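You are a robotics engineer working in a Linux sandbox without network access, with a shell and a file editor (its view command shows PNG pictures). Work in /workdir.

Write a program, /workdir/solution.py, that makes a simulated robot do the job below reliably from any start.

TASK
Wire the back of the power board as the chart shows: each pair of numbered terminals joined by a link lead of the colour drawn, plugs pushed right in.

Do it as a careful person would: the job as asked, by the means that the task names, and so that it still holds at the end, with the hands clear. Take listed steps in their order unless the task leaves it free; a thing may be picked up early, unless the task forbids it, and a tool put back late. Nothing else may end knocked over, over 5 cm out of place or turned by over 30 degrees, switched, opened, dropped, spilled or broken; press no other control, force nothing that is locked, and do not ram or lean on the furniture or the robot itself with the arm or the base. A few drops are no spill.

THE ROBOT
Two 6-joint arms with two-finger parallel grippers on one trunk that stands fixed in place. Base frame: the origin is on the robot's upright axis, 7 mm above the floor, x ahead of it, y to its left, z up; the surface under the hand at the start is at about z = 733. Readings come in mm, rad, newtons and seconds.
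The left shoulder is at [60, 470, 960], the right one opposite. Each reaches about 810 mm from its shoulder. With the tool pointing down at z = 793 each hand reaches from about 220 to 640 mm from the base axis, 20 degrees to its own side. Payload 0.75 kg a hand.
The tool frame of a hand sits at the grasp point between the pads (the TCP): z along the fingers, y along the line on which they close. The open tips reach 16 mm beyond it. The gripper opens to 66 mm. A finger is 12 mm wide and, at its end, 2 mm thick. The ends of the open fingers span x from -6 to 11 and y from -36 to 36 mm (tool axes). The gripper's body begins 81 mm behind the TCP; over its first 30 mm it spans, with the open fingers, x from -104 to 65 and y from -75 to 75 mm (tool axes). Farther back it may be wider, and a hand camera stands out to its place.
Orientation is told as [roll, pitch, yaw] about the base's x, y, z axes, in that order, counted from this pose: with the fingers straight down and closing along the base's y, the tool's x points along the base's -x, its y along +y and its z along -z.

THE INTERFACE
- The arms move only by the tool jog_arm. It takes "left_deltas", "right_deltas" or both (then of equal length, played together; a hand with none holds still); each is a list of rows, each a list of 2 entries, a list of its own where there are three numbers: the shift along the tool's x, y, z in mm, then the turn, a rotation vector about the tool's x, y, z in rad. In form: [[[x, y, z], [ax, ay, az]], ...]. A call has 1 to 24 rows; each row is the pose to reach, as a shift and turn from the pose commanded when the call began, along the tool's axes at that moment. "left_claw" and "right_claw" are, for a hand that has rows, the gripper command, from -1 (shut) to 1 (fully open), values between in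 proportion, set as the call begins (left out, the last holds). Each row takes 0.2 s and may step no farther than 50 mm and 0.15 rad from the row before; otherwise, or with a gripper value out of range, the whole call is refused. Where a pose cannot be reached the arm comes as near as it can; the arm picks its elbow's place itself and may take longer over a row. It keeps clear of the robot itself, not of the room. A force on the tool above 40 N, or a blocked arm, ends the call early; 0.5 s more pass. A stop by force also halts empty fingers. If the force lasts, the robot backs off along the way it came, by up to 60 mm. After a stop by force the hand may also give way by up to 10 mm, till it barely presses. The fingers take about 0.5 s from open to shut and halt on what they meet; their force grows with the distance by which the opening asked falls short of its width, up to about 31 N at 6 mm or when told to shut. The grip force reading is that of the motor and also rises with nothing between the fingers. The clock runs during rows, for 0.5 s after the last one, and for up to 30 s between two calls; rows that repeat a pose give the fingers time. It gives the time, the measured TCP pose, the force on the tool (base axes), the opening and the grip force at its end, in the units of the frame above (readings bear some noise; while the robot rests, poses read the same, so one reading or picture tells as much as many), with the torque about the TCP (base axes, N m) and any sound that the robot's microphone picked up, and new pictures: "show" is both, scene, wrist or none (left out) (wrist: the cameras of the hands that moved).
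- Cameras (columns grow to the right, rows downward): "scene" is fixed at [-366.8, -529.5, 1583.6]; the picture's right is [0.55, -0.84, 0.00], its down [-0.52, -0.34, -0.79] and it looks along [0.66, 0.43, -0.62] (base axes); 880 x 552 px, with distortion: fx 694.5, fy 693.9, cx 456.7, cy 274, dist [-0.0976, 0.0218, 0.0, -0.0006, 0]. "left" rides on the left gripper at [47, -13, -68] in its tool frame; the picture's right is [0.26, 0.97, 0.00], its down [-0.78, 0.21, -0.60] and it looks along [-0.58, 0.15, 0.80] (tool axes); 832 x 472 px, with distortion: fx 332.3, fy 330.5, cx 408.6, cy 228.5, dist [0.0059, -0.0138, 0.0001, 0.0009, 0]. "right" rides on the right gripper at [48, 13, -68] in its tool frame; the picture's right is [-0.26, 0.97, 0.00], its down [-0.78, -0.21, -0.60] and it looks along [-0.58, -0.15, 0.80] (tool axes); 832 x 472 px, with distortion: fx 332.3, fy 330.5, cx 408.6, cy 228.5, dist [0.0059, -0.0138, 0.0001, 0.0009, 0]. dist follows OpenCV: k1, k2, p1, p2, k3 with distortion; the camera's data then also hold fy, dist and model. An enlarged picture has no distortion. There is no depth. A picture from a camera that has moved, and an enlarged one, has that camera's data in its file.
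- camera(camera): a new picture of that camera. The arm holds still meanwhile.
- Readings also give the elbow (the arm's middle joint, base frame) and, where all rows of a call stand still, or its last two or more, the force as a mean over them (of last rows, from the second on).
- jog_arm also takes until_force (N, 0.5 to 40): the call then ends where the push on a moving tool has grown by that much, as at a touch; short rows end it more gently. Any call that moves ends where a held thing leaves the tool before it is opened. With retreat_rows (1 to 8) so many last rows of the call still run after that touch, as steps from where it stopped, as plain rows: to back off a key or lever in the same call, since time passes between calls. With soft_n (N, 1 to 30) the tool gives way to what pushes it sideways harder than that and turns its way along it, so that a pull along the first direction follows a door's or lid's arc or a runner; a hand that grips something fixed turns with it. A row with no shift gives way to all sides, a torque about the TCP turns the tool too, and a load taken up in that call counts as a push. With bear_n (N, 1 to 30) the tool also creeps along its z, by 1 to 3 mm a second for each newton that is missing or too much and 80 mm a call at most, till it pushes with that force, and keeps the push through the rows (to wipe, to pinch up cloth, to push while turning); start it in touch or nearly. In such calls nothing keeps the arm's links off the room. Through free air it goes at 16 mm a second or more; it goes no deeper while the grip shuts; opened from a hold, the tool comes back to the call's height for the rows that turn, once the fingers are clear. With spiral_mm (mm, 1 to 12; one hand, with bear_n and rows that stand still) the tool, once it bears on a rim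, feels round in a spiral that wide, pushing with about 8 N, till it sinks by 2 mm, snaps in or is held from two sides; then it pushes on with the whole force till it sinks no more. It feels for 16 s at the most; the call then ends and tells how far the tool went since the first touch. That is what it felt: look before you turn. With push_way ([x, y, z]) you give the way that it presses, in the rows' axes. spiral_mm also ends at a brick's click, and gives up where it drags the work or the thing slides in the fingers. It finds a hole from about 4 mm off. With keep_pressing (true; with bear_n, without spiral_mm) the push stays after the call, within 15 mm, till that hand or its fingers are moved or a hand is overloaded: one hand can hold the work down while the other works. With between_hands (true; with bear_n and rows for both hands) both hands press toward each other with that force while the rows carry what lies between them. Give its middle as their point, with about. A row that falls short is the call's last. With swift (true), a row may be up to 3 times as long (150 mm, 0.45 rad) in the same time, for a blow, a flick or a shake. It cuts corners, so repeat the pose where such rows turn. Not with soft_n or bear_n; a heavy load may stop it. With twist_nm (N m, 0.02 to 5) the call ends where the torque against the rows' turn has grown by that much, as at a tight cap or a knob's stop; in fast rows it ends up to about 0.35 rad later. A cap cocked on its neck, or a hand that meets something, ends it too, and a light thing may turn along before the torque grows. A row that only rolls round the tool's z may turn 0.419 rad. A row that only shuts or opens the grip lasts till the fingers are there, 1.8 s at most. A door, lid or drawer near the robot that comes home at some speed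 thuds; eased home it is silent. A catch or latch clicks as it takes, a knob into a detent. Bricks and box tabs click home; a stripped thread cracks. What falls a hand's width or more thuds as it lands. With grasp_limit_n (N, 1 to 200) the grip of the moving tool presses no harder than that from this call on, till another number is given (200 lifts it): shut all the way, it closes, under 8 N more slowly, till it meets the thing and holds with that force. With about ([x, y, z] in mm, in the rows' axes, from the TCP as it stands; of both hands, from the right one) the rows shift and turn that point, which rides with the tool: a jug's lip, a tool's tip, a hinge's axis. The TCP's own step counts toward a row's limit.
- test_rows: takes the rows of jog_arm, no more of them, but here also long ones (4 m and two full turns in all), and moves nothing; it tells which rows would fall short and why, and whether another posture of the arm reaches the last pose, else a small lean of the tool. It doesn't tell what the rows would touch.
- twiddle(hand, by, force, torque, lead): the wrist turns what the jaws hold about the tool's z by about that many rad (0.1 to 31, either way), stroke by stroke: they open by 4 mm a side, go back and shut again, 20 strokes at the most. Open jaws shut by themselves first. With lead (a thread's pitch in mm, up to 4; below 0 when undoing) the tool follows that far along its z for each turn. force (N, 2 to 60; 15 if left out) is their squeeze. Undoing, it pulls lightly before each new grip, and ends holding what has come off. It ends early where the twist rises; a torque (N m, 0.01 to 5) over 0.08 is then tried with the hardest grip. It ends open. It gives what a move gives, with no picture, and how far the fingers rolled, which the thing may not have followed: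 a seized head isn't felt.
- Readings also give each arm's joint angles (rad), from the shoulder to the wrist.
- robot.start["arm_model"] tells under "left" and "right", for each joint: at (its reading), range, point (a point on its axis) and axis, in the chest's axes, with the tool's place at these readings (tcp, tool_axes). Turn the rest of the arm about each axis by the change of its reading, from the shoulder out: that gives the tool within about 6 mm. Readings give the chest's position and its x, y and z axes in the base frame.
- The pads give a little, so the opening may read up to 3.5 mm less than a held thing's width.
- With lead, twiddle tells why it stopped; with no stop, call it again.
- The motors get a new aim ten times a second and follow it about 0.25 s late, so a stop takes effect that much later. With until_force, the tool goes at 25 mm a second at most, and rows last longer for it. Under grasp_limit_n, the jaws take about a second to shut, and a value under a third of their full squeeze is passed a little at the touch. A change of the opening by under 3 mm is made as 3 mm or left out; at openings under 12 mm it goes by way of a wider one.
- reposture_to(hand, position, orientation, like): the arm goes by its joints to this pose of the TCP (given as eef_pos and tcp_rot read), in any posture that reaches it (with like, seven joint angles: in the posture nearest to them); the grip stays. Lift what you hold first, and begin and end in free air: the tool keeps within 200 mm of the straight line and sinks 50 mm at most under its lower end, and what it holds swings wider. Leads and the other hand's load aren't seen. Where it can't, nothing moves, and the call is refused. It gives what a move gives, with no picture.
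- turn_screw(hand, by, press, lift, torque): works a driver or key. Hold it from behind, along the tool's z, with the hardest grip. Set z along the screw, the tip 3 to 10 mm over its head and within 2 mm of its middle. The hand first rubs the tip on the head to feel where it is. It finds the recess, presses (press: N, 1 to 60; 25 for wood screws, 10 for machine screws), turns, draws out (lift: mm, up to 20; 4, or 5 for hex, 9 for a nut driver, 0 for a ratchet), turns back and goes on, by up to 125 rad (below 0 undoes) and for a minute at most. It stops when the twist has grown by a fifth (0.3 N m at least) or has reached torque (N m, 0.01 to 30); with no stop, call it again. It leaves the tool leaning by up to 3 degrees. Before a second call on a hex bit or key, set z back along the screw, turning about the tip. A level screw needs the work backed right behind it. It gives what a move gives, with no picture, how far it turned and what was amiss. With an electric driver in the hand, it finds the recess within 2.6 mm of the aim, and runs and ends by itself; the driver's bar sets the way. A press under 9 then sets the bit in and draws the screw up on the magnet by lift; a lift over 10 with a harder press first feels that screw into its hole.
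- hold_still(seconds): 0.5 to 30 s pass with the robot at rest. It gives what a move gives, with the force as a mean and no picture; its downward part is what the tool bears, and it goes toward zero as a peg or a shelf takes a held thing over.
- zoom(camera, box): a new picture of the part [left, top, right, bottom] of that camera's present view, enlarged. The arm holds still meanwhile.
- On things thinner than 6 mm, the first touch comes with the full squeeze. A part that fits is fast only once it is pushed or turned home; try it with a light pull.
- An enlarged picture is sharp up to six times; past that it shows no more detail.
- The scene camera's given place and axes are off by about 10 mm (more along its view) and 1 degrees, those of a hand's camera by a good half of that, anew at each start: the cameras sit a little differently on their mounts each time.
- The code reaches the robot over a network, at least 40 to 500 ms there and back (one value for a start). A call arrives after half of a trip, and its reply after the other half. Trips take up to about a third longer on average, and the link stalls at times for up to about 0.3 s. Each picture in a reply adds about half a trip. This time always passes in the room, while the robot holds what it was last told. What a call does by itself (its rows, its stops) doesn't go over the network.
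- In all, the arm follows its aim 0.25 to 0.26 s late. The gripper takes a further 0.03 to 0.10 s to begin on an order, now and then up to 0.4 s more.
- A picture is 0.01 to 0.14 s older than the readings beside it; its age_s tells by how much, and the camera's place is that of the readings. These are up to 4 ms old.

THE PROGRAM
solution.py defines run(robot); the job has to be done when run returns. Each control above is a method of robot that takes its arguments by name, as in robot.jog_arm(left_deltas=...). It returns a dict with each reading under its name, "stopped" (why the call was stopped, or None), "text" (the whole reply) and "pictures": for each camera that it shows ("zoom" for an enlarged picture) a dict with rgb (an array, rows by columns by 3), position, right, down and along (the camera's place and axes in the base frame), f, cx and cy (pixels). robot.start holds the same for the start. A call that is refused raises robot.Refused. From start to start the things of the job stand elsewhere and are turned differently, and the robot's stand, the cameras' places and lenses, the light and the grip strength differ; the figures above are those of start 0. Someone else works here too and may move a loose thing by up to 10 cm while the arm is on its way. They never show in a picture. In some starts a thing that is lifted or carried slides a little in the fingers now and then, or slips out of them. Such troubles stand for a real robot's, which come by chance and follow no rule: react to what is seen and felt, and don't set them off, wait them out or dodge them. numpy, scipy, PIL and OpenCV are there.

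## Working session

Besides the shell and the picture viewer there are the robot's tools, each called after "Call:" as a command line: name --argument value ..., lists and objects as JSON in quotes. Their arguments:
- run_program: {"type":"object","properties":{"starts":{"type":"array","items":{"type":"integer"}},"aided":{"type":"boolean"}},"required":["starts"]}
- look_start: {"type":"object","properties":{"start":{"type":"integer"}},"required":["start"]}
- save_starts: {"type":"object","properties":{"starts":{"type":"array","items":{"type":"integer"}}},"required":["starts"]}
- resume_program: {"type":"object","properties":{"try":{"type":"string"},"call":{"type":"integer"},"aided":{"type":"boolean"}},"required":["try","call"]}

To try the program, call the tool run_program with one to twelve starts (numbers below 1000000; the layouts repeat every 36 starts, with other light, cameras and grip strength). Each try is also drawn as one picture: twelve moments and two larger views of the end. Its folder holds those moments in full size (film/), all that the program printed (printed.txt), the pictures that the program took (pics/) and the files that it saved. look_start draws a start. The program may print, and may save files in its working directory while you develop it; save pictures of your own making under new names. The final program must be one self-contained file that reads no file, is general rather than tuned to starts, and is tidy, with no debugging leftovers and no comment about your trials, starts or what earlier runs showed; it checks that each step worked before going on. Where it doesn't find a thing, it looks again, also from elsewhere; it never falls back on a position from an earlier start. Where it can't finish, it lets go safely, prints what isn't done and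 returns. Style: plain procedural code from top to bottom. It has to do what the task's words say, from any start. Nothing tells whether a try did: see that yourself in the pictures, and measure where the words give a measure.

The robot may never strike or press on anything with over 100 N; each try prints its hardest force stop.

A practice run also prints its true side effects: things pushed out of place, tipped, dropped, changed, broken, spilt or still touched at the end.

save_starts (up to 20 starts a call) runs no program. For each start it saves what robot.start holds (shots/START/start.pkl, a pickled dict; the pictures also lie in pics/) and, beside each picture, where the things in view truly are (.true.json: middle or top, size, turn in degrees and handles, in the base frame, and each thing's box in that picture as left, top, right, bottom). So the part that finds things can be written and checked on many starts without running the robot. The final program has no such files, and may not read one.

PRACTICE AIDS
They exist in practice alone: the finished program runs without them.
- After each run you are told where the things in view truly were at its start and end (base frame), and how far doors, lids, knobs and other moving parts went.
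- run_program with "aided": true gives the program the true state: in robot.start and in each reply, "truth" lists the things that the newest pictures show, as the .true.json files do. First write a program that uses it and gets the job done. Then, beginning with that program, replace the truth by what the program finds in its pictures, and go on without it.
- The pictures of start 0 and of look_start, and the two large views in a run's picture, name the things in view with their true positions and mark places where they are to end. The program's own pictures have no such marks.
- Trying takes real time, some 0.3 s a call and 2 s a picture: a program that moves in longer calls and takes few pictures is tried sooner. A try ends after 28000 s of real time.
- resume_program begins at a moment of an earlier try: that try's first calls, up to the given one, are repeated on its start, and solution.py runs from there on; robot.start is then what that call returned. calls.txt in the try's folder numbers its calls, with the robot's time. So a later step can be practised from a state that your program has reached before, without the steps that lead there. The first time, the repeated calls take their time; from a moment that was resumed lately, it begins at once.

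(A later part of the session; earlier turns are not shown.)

```bash
cd /workdir && cat src/d_board.py src/e_plugs.py
```

```text
# ---------------------------------------------------------------- pictures

def as_view(picture):
    """An undistorted picture with its camera matrix and the camera's place as it is told."""
    K = np.array([[picture["f"], 0, picture["cx"]], [0, picture["f"], picture["cy"]], [0, 0, 1.0]])
    rgb = picture["rgb"]
    if picture.get("dist") is not None:
        lens = K.copy()
        lens[1, 1] = picture["fy"]
        rgb = cv2.undistort(rgb, lens, np.array(picture["dist"]), None, K)
    return SimpleNamespace(rgb=rgb, K=K, C=np.array(picture["position"], float), tints={},
                           R=np.stack([picture["right"], picture["down"], picture["along"]], 1))


def camera_pose(hand, p, R, mount=None):
    mount = W.mount[hand] if mount is None else mount
    place, axes = W.camera[hand]
    return p + R @ (place + mount[:3]), R @ from_rotvec(mount[3:]) @ axes


def look(hand, box=None):
    """A picture from a hand's camera, with the camera's calibrated place."""
    box = (0, 0) + W.frame if box is None else box
    view = as_view(W.robot.zoom(camera=hand, box=[int(round(b)) for b in box])["pictures"]["zoom"])
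    view.hand, view.motors, view.tool, view.width = hand, read_joints(hand), pose(hand), opening(hand)
    view.C, view.R = camera_pose(hand, *view.tool)
    return view


def project(view, points):
    p = (points - view.C) @ (view.R @ view.K.T)
    return p[..., :2] / np.maximum(p[..., 2:], 1e-3)


def rays(view, pixels):
    return np.concatenate([pixels, np.ones_like(pixels[..., :1])], -1) @ (view.R @ np.linalg.inv(view.K)).T


def on_level(view, pixels, z):
    d = rays(view, pixels)
    return view.C + d * (z - view.C[2]) / d[..., 2:]


def top_view(view, corner, shape, pitch, image=None):
    """The picture laid on the level of `corner`; columns run along x and rows along y."""
    H = view.K @ view.R.T @ np.stack([[pitch, 0, 0], [0, pitch, 0], corner - view.C], 1)
    top = cv2.warpPerspective(view.rgb if image is None else image, H, shape[::-1],
                              flags=cv2.INTER_LINEAR | cv2.WARP_INVERSE_MAP)
    rows, columns = np.ogrid[:shape[0], :shape[1]]
    top[H[2, 0] * columns + H[2, 1] * rows + H[2, 2] <= 0] = 0
    return top


# ---------------------------------------------------------------- the board

def find_rings(view, corner, shape, pitch):
    """Middles of the brass rings on white, on the level of `corner`, the clearest first."""
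    light = np.log(top_view(view, corner, shape, pitch).astype(np.float32) + 12)
    yellow = np.minimum(light[..., 0], light[..., 1] + 0.15) - light[..., 2]
    half = int(8.5 / pitch)
    x, y = np.meshgrid(*[np.arange(-half, half + 1) * pitch] * 2)
    radius, angle = np.hypot(x, y), np.arctan2(y, x)
    ring, around = (radius > 2.3) & (radius < 4.6), (radius > 5.8) & (radius < 7.8)
    quarters = []
    for k in range(4):
        sector = np.cos(angle - k * np.pi / 2) > 0.6
        a, b = ring & sector, around & sector
        quarters.append(cv2.filter2D(yellow, -1, (a / a.sum() - b / b.sum()).astype(np.float32)))
    score, weakest = np.mean(quarters, 0), np.min(quarters, 0)
    white = cv2.filter2D(light.min(2), -1, (around / around.sum()).astype(np.float32)) > np.log(70)
    peak = (score == cv2.dilate(score, np.ones((half, half), np.uint8))) & (weakest > 0.05) & (weakest > 0.4 * score)
    v, u = np.nonzero((peak & white)[1:-1, 1:-1])
    order = np.argsort(-score[v + 1, u + 1])[:30]
    v, u = v[order] + 1, u[order] + 1
    middle = score[v, u]
    du = (score[v, u - 1] - score[v, u + 1]) / (2 * (score[v, u - 1] + score[v, u + 1] - 2 * middle) - 1e-9)
    dv = (score[v - 1, u] - score[v + 1, u]) / (2 * (score[v - 1, u] + score[v + 1, u] - 2 * middle) - 1e-9)
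    return corner + pitch * np.stack([u + du, v + dv, 0 * du], 1)


def find_sockets(view):
    """Which sockets a picture shows, and at which pixels, with no knowledge of the board's place."""
    rings = find_rings(view, np.array([250.0, -350.0, W.top]), (1170, 670), 0.6)
    seen, model = rings[:, 0] + 1j * rings[:, 1], SOCKETS[:, 0] + 1j * SOCKETS[:, 1]
    i, j = np.nonzero(np.abs(np.abs(model[:, None] - model) - 85) < 45)
    best, expected = 4.0, None
    for a in range(len(seen)):
        for b in range(a):
            turn = (seen[a] - seen[b]) / (model[i] - model[j])
            likely = (np.abs(np.abs(turn) - 1) < 0.25) & (np.abs(np.angle(turn)) < 0.5)
            if likely.any():
                guess = seen[a] + turn[likely, None] * (model - model[i[likely], None])
                score = np.exp(-(np.abs(guess[:, :, None] - seen).min(2) / 4) ** 2).sum(1)
                if score.max() > best:
                    best, expected = score.max(), guess[score.argmax()]
    if expected is None:
        return None
    for tolerance in (6, 6, 3, 1.5):
        gaps = np.abs(expected[:, None] - seen)
        ids = np.nonzero(gaps.min(1) < tolerance)[0]
        matched = rings[gaps.argmin(1)[ids]]
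        H = cv2.findHomography(SOCKETS[ids], matched[:, :2], 0)[0] if len(ids) >= 7 else None
        if H is None:
            return None
        expected = cv2.perspectiveTransform(SOCKETS[None], H)[0] @ [1, 1j]
    return ids, project(view, matched)


def from_board(points, board=None):
    """Base coordinates of points told in the board's nominal frame, whose z is zero on top of the blocks."""
    x, y, z, yaw, scale = W.board if board is None else board
    points = np.asarray(points, float)
    if points.shape[-1] == 2:
        points = np.concatenate([points, np.zeros_like(points[..., :1])], -1)
    return scale * points @ rot_z(yaw).T + [x, y, z]


def to_board(points):
    return (points - W.board[:3]) @ rot_z(W.board[3]) / W.board[4]


def locate_board():
    """A first rough place for the board, from the start's pictures or from a look along the table."""
    views = [as_view(picture) for picture in W.robot.start["pictures"].values()]
    posts = [(hand, np.array([x, SIDE[hand] * y, 1020.0]), tilt)
             for x, y, tilt in ((330, 90, -0.1), (260, 40, -0.1), (380, 150, 0.1)) for hand in HANDS]
    while True:
        middles = []
        for view in views:
            found = find_sockets(view)
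            if found is not None:
                middles.append((on_level(view, found[1], W.top)[:, :2] - SOCKETS[found[0]]).mean(0))
        if middles:
            W.board = np.r_[np.median(middles, 0), W.top, 0.0, 1.0]
            return
        if not posts:
            raise Trouble("the board was not found")
        hand, p, tilt = posts.pop(0)
        park(OTHER[hand])
        swing(hand, inverse(hand, p, attitude(0, tilt)))
        views = [look(hand)]


def park(hand):
    p, R = pose(hand)
    if np.linalg.norm(p - parking(hand)) > 30:
        swing(hand, inverse(hand, parking(hand), attitude(0)))


def parking(hand):
    return np.array([330.0, 480.0 * SIDE[hand], 1010.0])


def calibration_postures(hand, count, rng):
    """Well spread postures that show the board above the fingers, in a short order."""
    middle, found = W.board[:3], []
    for _ in range(40000):
        p = rng.uniform([230, middle[1] - 120, 860], [middle[0] + 10, middle[1] + 120, 1040]) + [0, 80 * SIDE[hand], 0]
        R = attitude(*rng.uniform([-1.3, -0.5, -0.4], [1.3, 0.6, 0.4]))
        C, axes = camera_pose(hand, p, R)
        x, y, depth = axes.T @ (middle - C)
        if not (170 < depth < 330 and abs(x) < 0.35 * depth and -0.5 * depth < y < -0.25 * depth):
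            continue
        q = inverse(hand, p, R)
        if joint_margin(hand, q) > 0.12 and abs(q[3]) < 1.8 and (p + R @ [-104, 0, -111])[0] < middle[0] + 80:
            found.append(q)
        if len(found) == 120:
            break
    found = np.array(found)
    chosen = [found[0]]
    while len(chosen) < count:
        gaps = np.linalg.norm((found[:, None] - chosen) * [2, 2, 2, 1, 1.5, 0.6], axis=2).min(1)
        chosen.append(found[gaps.argmax()])
    ordered = [joints(hand)]
    while chosen:
        ordered.append(chosen.pop(int(np.argmin([np.abs(q - ordered[-1]).max() for q in chosen]))))
    return ordered[1:]


def finger_hull(width, side, length=60.0):
    """Corners, in the tool's frame, of the wedge that ends a finger."""
    return np.array([(x, side * (width / 2 + y), FINGERTIP[2] - back) for back in (0, length)
                     for x in (-1.7 - 0.45 * back, 8.5 + 0.215 * back) for y in (0.075 * back, 1.7 + 0.44 * back)])


def fill_hull(image, pixels, value):
    cv2.fillConvexPoly(image, cv2.convexHull(np.round(np.clip(pixels, -9000, 9000) * 16).astype(np.int32)),
                       value, cv2.LINE_AA, 4)


def find_fingertips(hand, views):
    """Directions from a hand's camera to its open fingertips, which stay dark in all its pictures."""
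    dark = -np.log(np.max([view.rgb.max(2) for view in views], 0).clip(70, 170).astype(np.float32))
    own = SimpleNamespace(K=views[0].K)
    own.C, own.R = camera_pose(hand, np.zeros(3), np.eye(3))
    directions = []
    for side in (1, -1):
        tip = project(own, FINGERTIP + [0, 33 * side, 0])
        stencil = np.zeros((61, 61), np.uint8)
        fill_hull(stencil, project(own, finger_hull(66, side)) - tip + 30, 255)
        patch = cv2.getRectSubPix(dark, (161, 161), tuple(map(float, tip)))
        score = cv2.resize(cv2.matchTemplate(patch, stencil.astype(np.float32), cv2.TM_CCOEFF_NORMED),
                           None, fx=4, fy=4, interpolation=cv2.INTER_CUBIC)
        _, best, _, place = cv2.minMaxLoc(score)
        if best < 0.85:
            return None
        directions.append((tip + (np.array(place) - 1.5) / 4 - 50 - own.K[:2, 2]) / own.K[0, 0])
    return np.array(directions)


def fit_calibration():
    """The board's place and size, the arms' errors and the cameras' mounts that explain all sightings."""
    spread = np.tile(np.r_[[0.012] * 3, [0.05] * 3, [6.0] * 3, [0.02] * 3, [2.0] * 3], 2)
    tips = FINGERTIP + np.array([[0, 33, 0], [0, -33, 0]])

    def misses(x):
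        places, parts, errors = from_board(SOCKETS, x[:5]), [], dict(zip(HANDS, x[5:].reshape(2, 15)))
        for hand, directions in W.fingertips.items():
            if directions is not None:
                C, R = camera_pose(hand, np.zeros(3), np.eye(3), errors[hand][6:12])
                local = (tips - C) @ R
                parts.append((local[:, :2] - directions * local[:, 2:]).ravel() / 0.15)
        for hand, motors, ids, directions in W.sightings:
            own = errors[hand]
            C, R = camera_pose(hand, *forward(hand, motors + own[:6]), own[6:12])
            local = (places[ids] - C + W.stand[hand] - own[12:]) @ R
            miss = local[:, :2] - directions * local[:, 2:]
            common = miss.mean(0)
            parts.append(np.r_[common / 0.5, (miss - common).ravel() / 0.4])
        return np.concatenate(parts + [x[5:] / spread, [(x[4] - 0.97) / 0.05]])

    x = np.concatenate([W.board] + [np.r_[W.offset[hand], W.mount[hand], W.stand[hand]] for hand in HANDS])
    x = least_squares(misses, x, x_scale="jac", max_nfev=6).x
    x = least_squares(misses, x, x_scale="jac", loss="cauchy", f_scale=2.0, max_nfev=12).x
    misfit = np.median(np.abs(misses(x)))
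    W.board, W.top = x[:5], x[2]
    for hand, own in zip(HANDS, x[5:].reshape(2, 15)):
        W.offset[hand], W.mount[hand], W.stand[hand] = own[:6], own[6:12], own[12:]
    return misfit


def calibrate():
    locate_board()
    rng = np.random.default_rng(0)
    for hand in HANDS:
        park(OTHER[hand])
        views = []
        for count in (9, 5, 5):
            for q in calibration_postures(hand, count, rng):
                swing(hand, q, width=66)
                view = look(hand)
                views.append(view)
                found = find_sockets(view)
                if found is not None:
                    W.sightings.append((hand, view.motors, found[0], (found[1] - view.K[:2, 2]) / view.K[0, 0]))
            sightings = sum(s[0] == hand for s in W.sightings)
            for _ in range(2 * (sightings >= 3)):
                W.fingertips[hand] = find_fingertips(hand, views)
                misfit = fit_calibration()
            if sightings >= 8 and misfit < 1 and W.fingertips[hand] is not None:
                break
        else:
            raise Trouble("the %s arm could not be calibrated" % hand)


def begin(robot):
    W.robot, W.reading, W.top, W.sightings = robot, robot.start, 783.0, []
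    W.offset, W.mount, W.stand = ({hand: np.zeros(n) for hand in HANDS} for n in (6, 6, 3))
    W.fingertips, W.aim, W.strain, W.fitted = {}, {}, {}, {}
    W.frame = robot.start["pictures"]["left"]["rgb"].shape[1::-1]
    W.camera, W.lens = {}, {}
    for hand in HANDS:
        view, (p, R) = as_view(robot.start["pictures"][hand]), read_pose(hand)
        W.camera[hand] = (R.T @ (view.C - p), Rotation.from_matrix(R.T @ view.R).as_matrix())
        W.lens[hand] = view.K
        forget_aim(hand)


# ---------------------------------------------------------------- seeing plugs
# A plug's pose is its base, where the pin leaves the body, and its axis, along which the pin points.

def tint(view, colour):
    """How much each pixel has of a lead's colour: about 0 around it, 1 on it, and NaN behind the fingers."""
    if colour not in view.tints:
        r, g, b = cv2.split(np.log(cv2.GaussianBlur(view.rgb.astype(np.float32), (0, 0), 0.7) + 12))
        most, least = np.maximum(np.maximum(r, g), b), np.minimum(np.minimum(r, g), b)
        if colour == "red":
            amount = r - g - 0.2 - 0.5 * np.maximum(g - b - 0.3, 0)
        elif colour == "yellow":
            amount = g - b - 0.2 - 1.5 * np.maximum(np.abs(r - g - 0.2) - 0.25, 0)
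        elif colour == "green":
            amount = g - r
        else:
            amount = np.percentile(most, 80) - 0.15 - most - 1.5 * np.maximum(most - least - 0.25, 0)
        amount = np.maximum(amount / 0.7, 0)
        hidden = np.zeros(amount.shape, np.uint8)
        for side in (1, -1):
            fill_hull(hidden, project(view, view.tool[0] + finger_hull(view.width, side, 80) @ view.tool[1].T), 255)
        amount[cv2.dilate(hidden, None, iterations=int(view.K[0, 0] / 90)) > 0] = np.nan
        view.tints[colour] = amount
    return view.tints[colour]


def sample(image, pixels):
    return cv2.remap(image, pixels.astype(np.float32), None, cv2.INTER_LINEAR, borderValue=(np.nan,) * 3)


def outline(view, base, axis, half):
    """Pixels on the outlines of many plugs, and outward steps of a millimetre from them.

    Each row of `half` tells a point of one half: how far along the axis, the radius there, and the angle from the
    flank round that circle toward the pin.
    """
    out, radius, angle = np.concatenate([half, np.multiply(half, [1, 1, -1]) + [0, 0, np.pi]]).T
    sight = unit(base - view.C)
    across = unit(np.cross(axis, sight))
    along = np.cross(sight, across)
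    slant = np.abs(np.sum(axis * sight, 1, keepdims=True))
    places = W.board[4] * np.stack([out, radius * np.cos(angle), radius * np.sin(angle)], 1)
    points = base[:, None] + places @ np.stack([axis, across, slant * along], 1)
    normals = np.stack([np.cos(angle), np.sin(angle)], 1) @ np.stack([(slant + 0.05) * across, along], 1)
    pixels = project(view, points)
    return pixels, project(view, points + unit(normals)) - pixels


def likeness(view, colour, base, axis, reaches):
    """How well each of many poses fits the coloured body and tail of a plug in a picture, up to 1."""
    half = [(-t, RADIUS, 0) for t in np.linspace(1.5, BODY - 1.5, 9)] + [(0, RADIUS, a) for a in (0.6, 0.75, 0.9, 1.05)]
    half += [(-BODY, RADIUS, -0.55)] + [(-BODY - t, 3.6 - 0.1 * t, 0) for t in (4, 6.5, 9)]
    image, (pixels, outward) = tint(view, colour), outline(view, base, axis, half)
    core, pin = (sample(image, project(view, base[:, None] + W.board[4] * out[:, None] * axis[:, None]))
                 for out in (np.linspace(-5, -32, 8), np.linspace(7, 12, 3)))
    mean = np.nansum(core, 1, keepdims=True) / (np.isfinite(core).sum(1, keepdims=True) + 1e-6)
    score = (-0.5 * np.nan_to_num(np.abs(core - mean)).mean(1) - np.maximum(0.6 - mean[:, 0], 0)
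             - 0.4 * np.nan_to_num(np.clip(pin - mean + 0.4, 0, 0.4)).mean(1))
    for reach in reaches:
        step = sample(image, pixels - reach * outward) - sample(image, pixels + reach * outward)
        score += np.nan_to_num(np.tanh(step / 0.4), nan=0.3).mean(1) / len(reaches)
    return score


def sharpness(view, base, axis):
    """How exactly the outlines of many plugs' pins and front ends run along edges of any colour, up to 1."""
    if "light" not in view.tints:
        view.tints["light"] = np.log(cv2.GaussianBlur(view.rgb.astype(np.float32), (0, 0), 0.8) + 60)
    half = [(-t, RADIUS, 0) for t in (1, 3, 5, 7)] + [(0, RADIUS, a) for a in (0.3, 0.6, 0.85, 1.1)]
    half += [(t, 1.75, 0) for t in (7.5, 9, 10.5, 12)] + [(PIN - 1, 1.45, 0.3)] + [(PIN, 1.1, a) for a in (0.5, 0.9, 1.35)]
    pixels, outward = outline(view, base, axis, half)
    colours = [sample(view.tints["light"], pixels + reach * outward) for reach in (-0.9, -0.3, 0.3, 0.9)]
    steps = np.linalg.norm(np.diff(colours, axis=0), axis=-1)
    return np.nan_to_num(steps[1] / (steps.sum(0) + 0.06)).mean(1)


def refine(rate, base, axis, spread, turn, rounds=14):
    """The pose near the given one that is rated best, by a shrinking random search."""
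    rng = np.random.default_rng(0)
    best = mean = np.r_[base, axis]
    scatter = np.diag(np.r_[np.ones(3) * spread, np.ones(3) * turn] ** 2)
    for _ in range(rounds):
        poses = np.vstack([best, rng.multivariate_normal(mean, scatter, 400)])
        poses[:, 3:] = unit(poses[:, 3:])
        scores = rate(poses[:, :3], poses[:, 3:])
        elite = poses[np.argsort(-scores)[:40]]
        scatter = 0.15 * scatter + 0.85 * (elite - mean).T @ (elite - mean) / len(elite)
        best, mean = elite[0], elite.mean(0)
    return SimpleNamespace(base=best[:3], axis=best[3:], score=scores.max())


def disc(size):
    return cv2.getStructuringElement(cv2.MORPH_ELLIPSE, (size, size))


def find_plugs(view, colour, around, reach):
    """The plugs of a colour that seem to lie on the level of a point and within reach of it."""
    corner, size, half = around - [reach, reach, 0], int(2 * reach), W.board[4] * BODY / 2
    top = np.nan_to_num(top_view(view, corner, (size, size), 1.0, tint(view, colour)))
    blob = cv2.erode(top, disc(5)) - cv2.morphologyEx(top, cv2.MORPH_OPEN, disc(25))
    blob[::2] = blob[:, ::2] = 0
    rows, columns = np.nonzero((blob > 0.2) & (top > 0.5))
    seeds = corner + np.stack([columns, rows, 0 * rows], 1)[np.argsort(-blob[rows, columns])[:2500]]
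    if not len(seeds):
        return []
    axes = np.array([heading(yaw) for yaw in np.arange(24) * np.pi / 12])
    scores = np.array([likeness(view, colour, seeds + half * axis, 0 * seeds + axis, (2.0,)) for axis in axes])
    plugs = []
    while scores.max() > 0.35 and len(plugs) < 8:
        way, seed = np.unravel_index(scores.argmax(), scores.shape)
        plug = max((refine(lambda b, a: likeness(view, colour, b, a, (1.0, 2.0)), seeds[seed] + half * axis, axis,
                           [2, 2, 0], [0.12, 0.12, 0], 5) for axis in (axes[way], -axes[way])), key=lambda p: p.score)
        plug.colour, plug.views = colour, [view]
        plugs.append(plug)
        scores[:, (off_plug(plug, seeds) < 6) | (np.linalg.norm(seeds - seeds[seed], axis=1) < 4)] = 0
    return plugs


def off_plug(plug, points):
    """Distances from the stretch of a plug's axis that runs through its body and tail."""
    along = np.clip((points - plug.base) @ plug.axis, -W.board[4] * (BODY + TAIL), 0)
    return np.linalg.norm(points - plug.base - along[..., None] * plug.axis, axis=-1)
```

```bash
cd /workdir && cat src/f_room.py src/g_pick.py
```

```text
# ---------------------------------------------------------------- room for the hand

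def level(z):
    return W.board[2] + W.board[4] * z


def ground(points):
    """Height of whatever stands fixed under the points: table, board, chart or the robot's own base plate."""
    x, y, _ = to_board(points).T
    top = np.where(np.abs(y) < 250, np.maximum(TABLE + 2.5 * (x - 185), TABLE), TABLE)
    for x0, x1, y0, y1, z in BOXES:
        top = np.where((x > x0) & (x < x1) & (y > y0) & (y < y1), z, top)
    return np.where(points[..., 0] < 180, 833, level(top))


def obstacles(around, floor):
    """Points on all that rises above a floor near a place, the fitted plugs included."""
    grids = [np.mgrid[-reach:reach:pitch, -reach:reach:pitch, 0:1].reshape(3, -1).T
             for reach, pitch in ((48, 2.5), (170, 10))]
    points = np.concatenate(grids) + around
    points[:, 2] = ground(points)
    upright = np.array([radius * heading(k * np.pi / 4) + z * UP for k in range(8)
                        for z, radius in ((8, 5), (14, 5), (20, 5), (26, 5), (31, 3), (36, 2.5))])
    return np.concatenate([points[points[:, 2] > floor]] + [socket_at(n) + W.board[4] * upright for n in W.fitted])


def socket_at(number):
    return from_board(SOCKETS[number - 1])


def clearance(points, p, R, width):
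    """How far the points keep from the fingers, the gripper's rails and its cameras."""
    x, y, z = ((points - p) @ R).T
    y, back = np.abs(y), FINGERTIP[2] - z
    fingers = [-back, 0.91 * (-1.7 - 0.45 * back - x), 0.98 * (x - 8.5 - 0.215 * back),
               0.92 * (y - width / 2 - 1.7 - 0.44 * back), back - 90]
    rails = [y - 80, -40 - x, x - 25, 86 - back, back - 120]
    cameras = [y - 35, -122 - x, x - 65, np.where(x > 0, 94, 104) - back]
    return np.min([np.max(fingers, 0), np.max(rails, 0) - 3, np.max(cameras, 0) - 3], initial=50)


def bearing(hand, point):
    offset = point - shoulder(hand)
    return np.arctan2(offset[1], offset[0])


def distance(hand, point):
    return np.linalg.norm((point - shoulder(hand))[:2])


def reaches(hand, p, R):
    return joint_margin(hand, inverse(hand, p, R)) > 0


def reach_out(hand, point, carried, least_tilt=0.0):
    """The most upright pose that brings a point riding with the tool to a place."""
    for tilt in np.arange(least_tilt, 1.2, 0.05):
        for skew in (0, 0.5, -0.5):
            R = attitude(bearing(hand, point) + skew, tilt)
            if reaches(hand, point - R @ carried, R):
                return point - R @ carried, R
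    raise Trouble("a place is beyond the %s arm's reach" % hand)


def take_turn(hand):
    """Only one arm works at a time."""
    other = OTHER[hand]
    if np.linalg.norm(pose(other)[0] - parking(other)) > 30:
        travel(other, parking(other), attitude(0), level(110))


# ---------------------------------------------------------------- finding and picking up plugs

def look_at(hand, point, half):
    """An enlarged picture around a point, so many of the camera's pixels to each side."""
    own = SimpleNamespace(K=W.lens[hand])
    own.C, own.R = camera_pose(hand, *pose(hand))
    size = half * np.array(W.frame) / W.frame[1]
    middle = np.clip(project(own, point), size, W.frame - size)
    return look(hand, np.r_[middle - size, middle + size])


def survey(hand, spot):
    """A picture from above a spot."""
    spot = np.r_[spot[:2], min(ground(spot), level(MAT)) + RADIUS]
    camera = camera_pose(hand, np.zeros(3), np.eye(3))[0]
    take_turn(hand)
    travel(hand, *reach_out(hand, spot, camera + 270 * unit(FINGERTIP - camera), -0.25), level(90), width=66)
    view = look(hand)
    view.spot = spot
    return view


def loose_plugs(view, colour):
    return [plug for plug in find_plugs(view, colour, view.spot, 250)
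            if plug.score > 0.55 and ground(plug.base) < level(1) and not is_fitted(plug)]


def is_fitted(plug):
    """Whether a sighting is of a plug that already stands in a socket."""
    camera = plug.views[-1].C
    sight = unit(plug.base - BODY / 2 * plug.axis - camera)
    return any(np.linalg.norm(np.cross(socket_at(n) + BODY / 2 * UP - camera, sight)) < 9
               for n, colour in W.fitted.items() if colour == plug.colour)


def clutter(plug):
    """Points, a millimetre apart, of the cords and other plugs that lie near a plug."""
    view, corner = plug.views[-1], plug.base - 10 * plug.axis - [45, 45, 0]
    covered = np.zeros((90, 90), bool)
    for colour in {link[0] for link in LINKS}:
        top = np.nan_to_num(top_view(view, corner, covered.shape, 1.0, tint(view, colour)))
        covered |= (cv2.morphologyEx(top, cv2.MORPH_TOPHAT, disc(25)) > 0.35) & (top > 0.55)
    points = corner + np.argwhere(covered.T[..., None])
    return points[off_plug(plug, points) > RADIUS + 1]


def plan_grasp(hand, plug):
    """The best way to take a plug: by the rear of its body, from above, with the pin toward the camera."""
    yaw, dip = np.arctan2(-plug.axis[1], -plug.axis[0]), np.arcsin(-plug.axis[2])
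    middle = plug.base - BODY / 2 * plug.axis
    fixed, loose = obstacles(middle, max(middle[2] - 1, ground(middle) + 1)), clutter(plug)
    ways = sorted((abs(tilt) + 2 * abs(skew) + 3 * abs(roll) + 3 * (flip or tilt - dip > 0.2), flip, skew, tilt, roll)
                  for flip in (0, 1) for skew in (0, -0.3, 0.3, -0.6, 0.6) for roll in (0, -0.17, 0.17)
                  for tilt in (0, -0.15, 0.08, 0.16, -0.3, 0.3, -0.45, 0.45, 0.6, 0.75))
    best = SimpleNamespace(cost=20.0)
    for effort, flip, skew, tilt, roll in ways:
        R = attitude(yaw + np.pi * flip + skew, tilt, roll)
        for along, dislike in ((-17, 0), (-13, 0.3), (-20, 0.4), (-9, 1.0), (-4, 3.2), (8, 3.5)):
            point = plug.base + W.board[4] * along * plug.axis
            if effort + dislike >= best.cost or not reaches(hand, point - R @ GRIP, R):
                continue
            for room, offset, risk in ((20, 0, 0), (18, 2, 0.3), (18, -2, 0.3), (14, 0, 0.5)):
                p, width = point - R @ (GRIP + [0, offset, 0]), room + 18 * abs(skew)
                x, y, _ = ((loose - p) @ R).T
                caught = np.sum((x > -5) & (x < 11) & (np.abs(y) < width / 2 + 3))
                cost = effort + dislike + risk + min(caught / 12, 6) + max(2 - clearance(fixed, p, R, width), 0) * 3
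                if cost < best.cost:
                    best = SimpleNamespace(cost=cost, p=p, R=R, width=width,
                                           fit_to_use=not flip and tilt - dip <= 0.2 and along < -5)
    return best


def inspect(hand, plug):
    """A plug's pose from close by, with the earlier picture for depth as long as it has not been moved."""
    middle, colour = plug.base - BODY / 2 * plug.axis, plug.colour
    view = look_at(hand, middle, 130)
    found = [other for other in find_plugs(view, colour, middle, 70) if not is_fitted(other)]
    if not found:
        return None
    near = max(found, key=lambda other: other.score - np.linalg.norm(other.base - plug.base) / 60)
    sight = (near.base - view.C) / (near.base - view.C)[2]
    rises = np.arange(-20.0, 60.0)

    def rate(base, axis):
        height = (base - BODY / 2 * axis)[:, 2] - ground(base - BODY / 2 * axis) - W.board[4] * RADIUS
        return (likeness(view, colour, base, axis, (0.5, 1, 2)) + 0.4 * likeness(plug.views[0], colour, base, axis, (1.5, 3))
                - 0.05 * np.log1p((axis[:, 2] / 0.1) ** 2) - 0.05 * np.log1p((height / 3) ** 2))

    bases = near.base + rises[:, None] * sight
    seen = refine(rate, bases[rate(bases, 0 * bases + near.axis).argmax()], near.axis, [1.5, 1.5, 3], [0.05, 0.05, 0.15])
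    seen.score = likeness(view, colour, seen.base[None], seen.axis[None], (1, 2))[0]
    seen.colour, seen.views = colour, [plug.views[0], view]
    return seen


def pick(hand, plug):
    """Take hold of a plug; tells whether it is held so that it can be swivelled."""
    take_turn(hand)
    grasp = plan_grasp(hand, plug)
    for _ in range(3):
        if grasp.cost >= 20:
            raise Trouble("a %s plug lies where it cannot be taken" % plug.colour)
        above = grasp.p - 55 * grasp.R[:, 2]
        travel(hand, *lifted(hand, above, grasp.R, level(20)), level(80), width=grasp.width + 14)
        plug = inspect(hand, plug)
        if plug is None or plug.score < 0.55:
            raise Trouble("a plug was not where it had been seen")
        before, grasp = grasp, plan_grasp(hand, plug)
        if grasp.cost < 20 and np.linalg.norm(grasp.p - before.p) < 20 and np.sum(grasp.R * before.R) > 2.8:
            break
    else:
        raise Trouble("a plug's place stayed unclear")
    move(hand, grasp.p - 17 * grasp.R[:, 2], grasp.R, step=15, width=grasp.width, grasp_limit_n=200)
    settle(hand, grasp.p - 15 * grasp.R[:, 2], grasp.R, 1.2, 2)
    for depth in (0, 3, 6, 8):
        move(hand, grasp.p - depth * UP, grasp.R, step=4, push=0 * UP)
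        if (pose(hand)[0] - grasp.p)[2] + depth > 2.2:
            break
    shift(hand, 0.6 * UP, push=0 * UP)
    grip(hand, 0)
    check_hold(hand)
    move(hand, *lifted(hand, *pose(hand), grasp.p[2] + 45), step=12)
    return grasp.fit_to_use


def check_hold(hand):
    if opening(hand) < 1.2:
        raise Trouble("the %s hand lost its plug" % hand)


def held_plug(view, colour):
    """The pose, in the tool's frame, of the plug between the fingers."""
    p, R = view.tool

    def rough(base, axis):
        off = np.cross(GRIP - base, axis)
        return (likeness(view, colour, p + base @ R.T, axis @ R.T, (0.6, 2))
                - 0.004 * (np.sum((off / [0.7, 1.5, 0.7]) ** 2, 1) + (axis[:, 1] / 0.04) ** 2))

    def exact(base, axis):
        return rough(base, axis) + sharpness(view, p + base @ R.T, axis @ R.T)

    angle, out, aside = np.mgrid[0.1:2.2:0.06, 2:28:1.0, -3:4:3.0].reshape(3, -1, 1)
    axes = np.hstack([np.sin(angle), 0 * angle, np.cos(angle)])
    bases = GRIP + out * axes + aside * np.cross(axes, [0, 1, 0])
    first = rough(bases, axes).argmax()
    held = refine(exact, bases[first], axes[first], [1.0, 0.6, 1.0], [0.05, 0.03, 0.05], 8)

    # The pin's foreshortening tells the angle best: swing the plug about the rim of its front end.
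    sight = unit(held.base - R.T @ (view.C - p))
    across = unit(np.cross(held.axis, sight))
    turn = np.linspace(-0.35, 0.35, 141)[:, None]
    axes = np.cos(turn) * held.axis + np.sin(turn) * np.cross(across, held.axis)
    bases = held.base - 3.8 * (np.abs(axes @ sight) - abs(held.axis @ sight))[:, None] * np.cross(sight, across)
    first = sharpness(view, p + bases @ R.T, axes @ R.T).argmax()
    held = max(refine(exact, bases[first], axes[first], 0.5, 0.02), refine(exact, held.base, held.axis, 0.3, 0.02, 8),
               key=lambda fit: fit.score)
    held.tip, held.angle = held.base + W.board[4] * PIN * held.axis, np.arctan2(held.axis[0], held.axis[2])
    held.colour, held.view = colour, view
    return held


def see_held(hand, colour):
    check_hold(hand)
    p, R = pose(hand)
    held = held_plug(look_at(hand, p + R @ (GRIP + [12, 0, 10]), 100), colour)
    if held.score < 0.7:
        raise Trouble("no plug shows in the %s hand" % hand)
    return held


def lane_spot(hand, y, x=-125.0):
    """The place on the mat in front of the board, nearest to a y on the board, that a hand reaches from above."""
    while distance(hand, from_board([x, y, MAT])) > 570 and abs(y) < 300:
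        y += 10 * SIDE[hand]
    return from_board([x, y, MAT + RADIUS])


def trail_down(hand, spot, toward):
    """Lift a whole short lead and lower it so that its other plug comes to lie at a spot."""
    way, hanging = unit((toward - spot) * [1, 1, 0]), GRIP - [45, 0, 0]
    p, R = reach_out(hand, spot - 25 * way + 280 * W.board[4] * UP, hanging)
    travel(hand, p, R, p[2])
    check_hold(hand)
    for ahead, height in ((-25, 240), (10, 205), (30, 150)):
        move(hand, *reach_out(hand, spot + ahead * way + height * W.board[4] * UP, hanging), step=10)
        check_hold(hand)


def put_down(hand, spot):
    p, R = reach_out(hand, spot + 3 * UP, GRIP)
    p = p + 30 * max(-R[2, 0], 0) * UP
    travel(hand, p + 15 * UP, R, level(70))
    check_hold(hand)
    move(hand, p, R, step=5, push=0 * UP)
    grip(hand, 24)
    shift(hand, 40 * UP)
```

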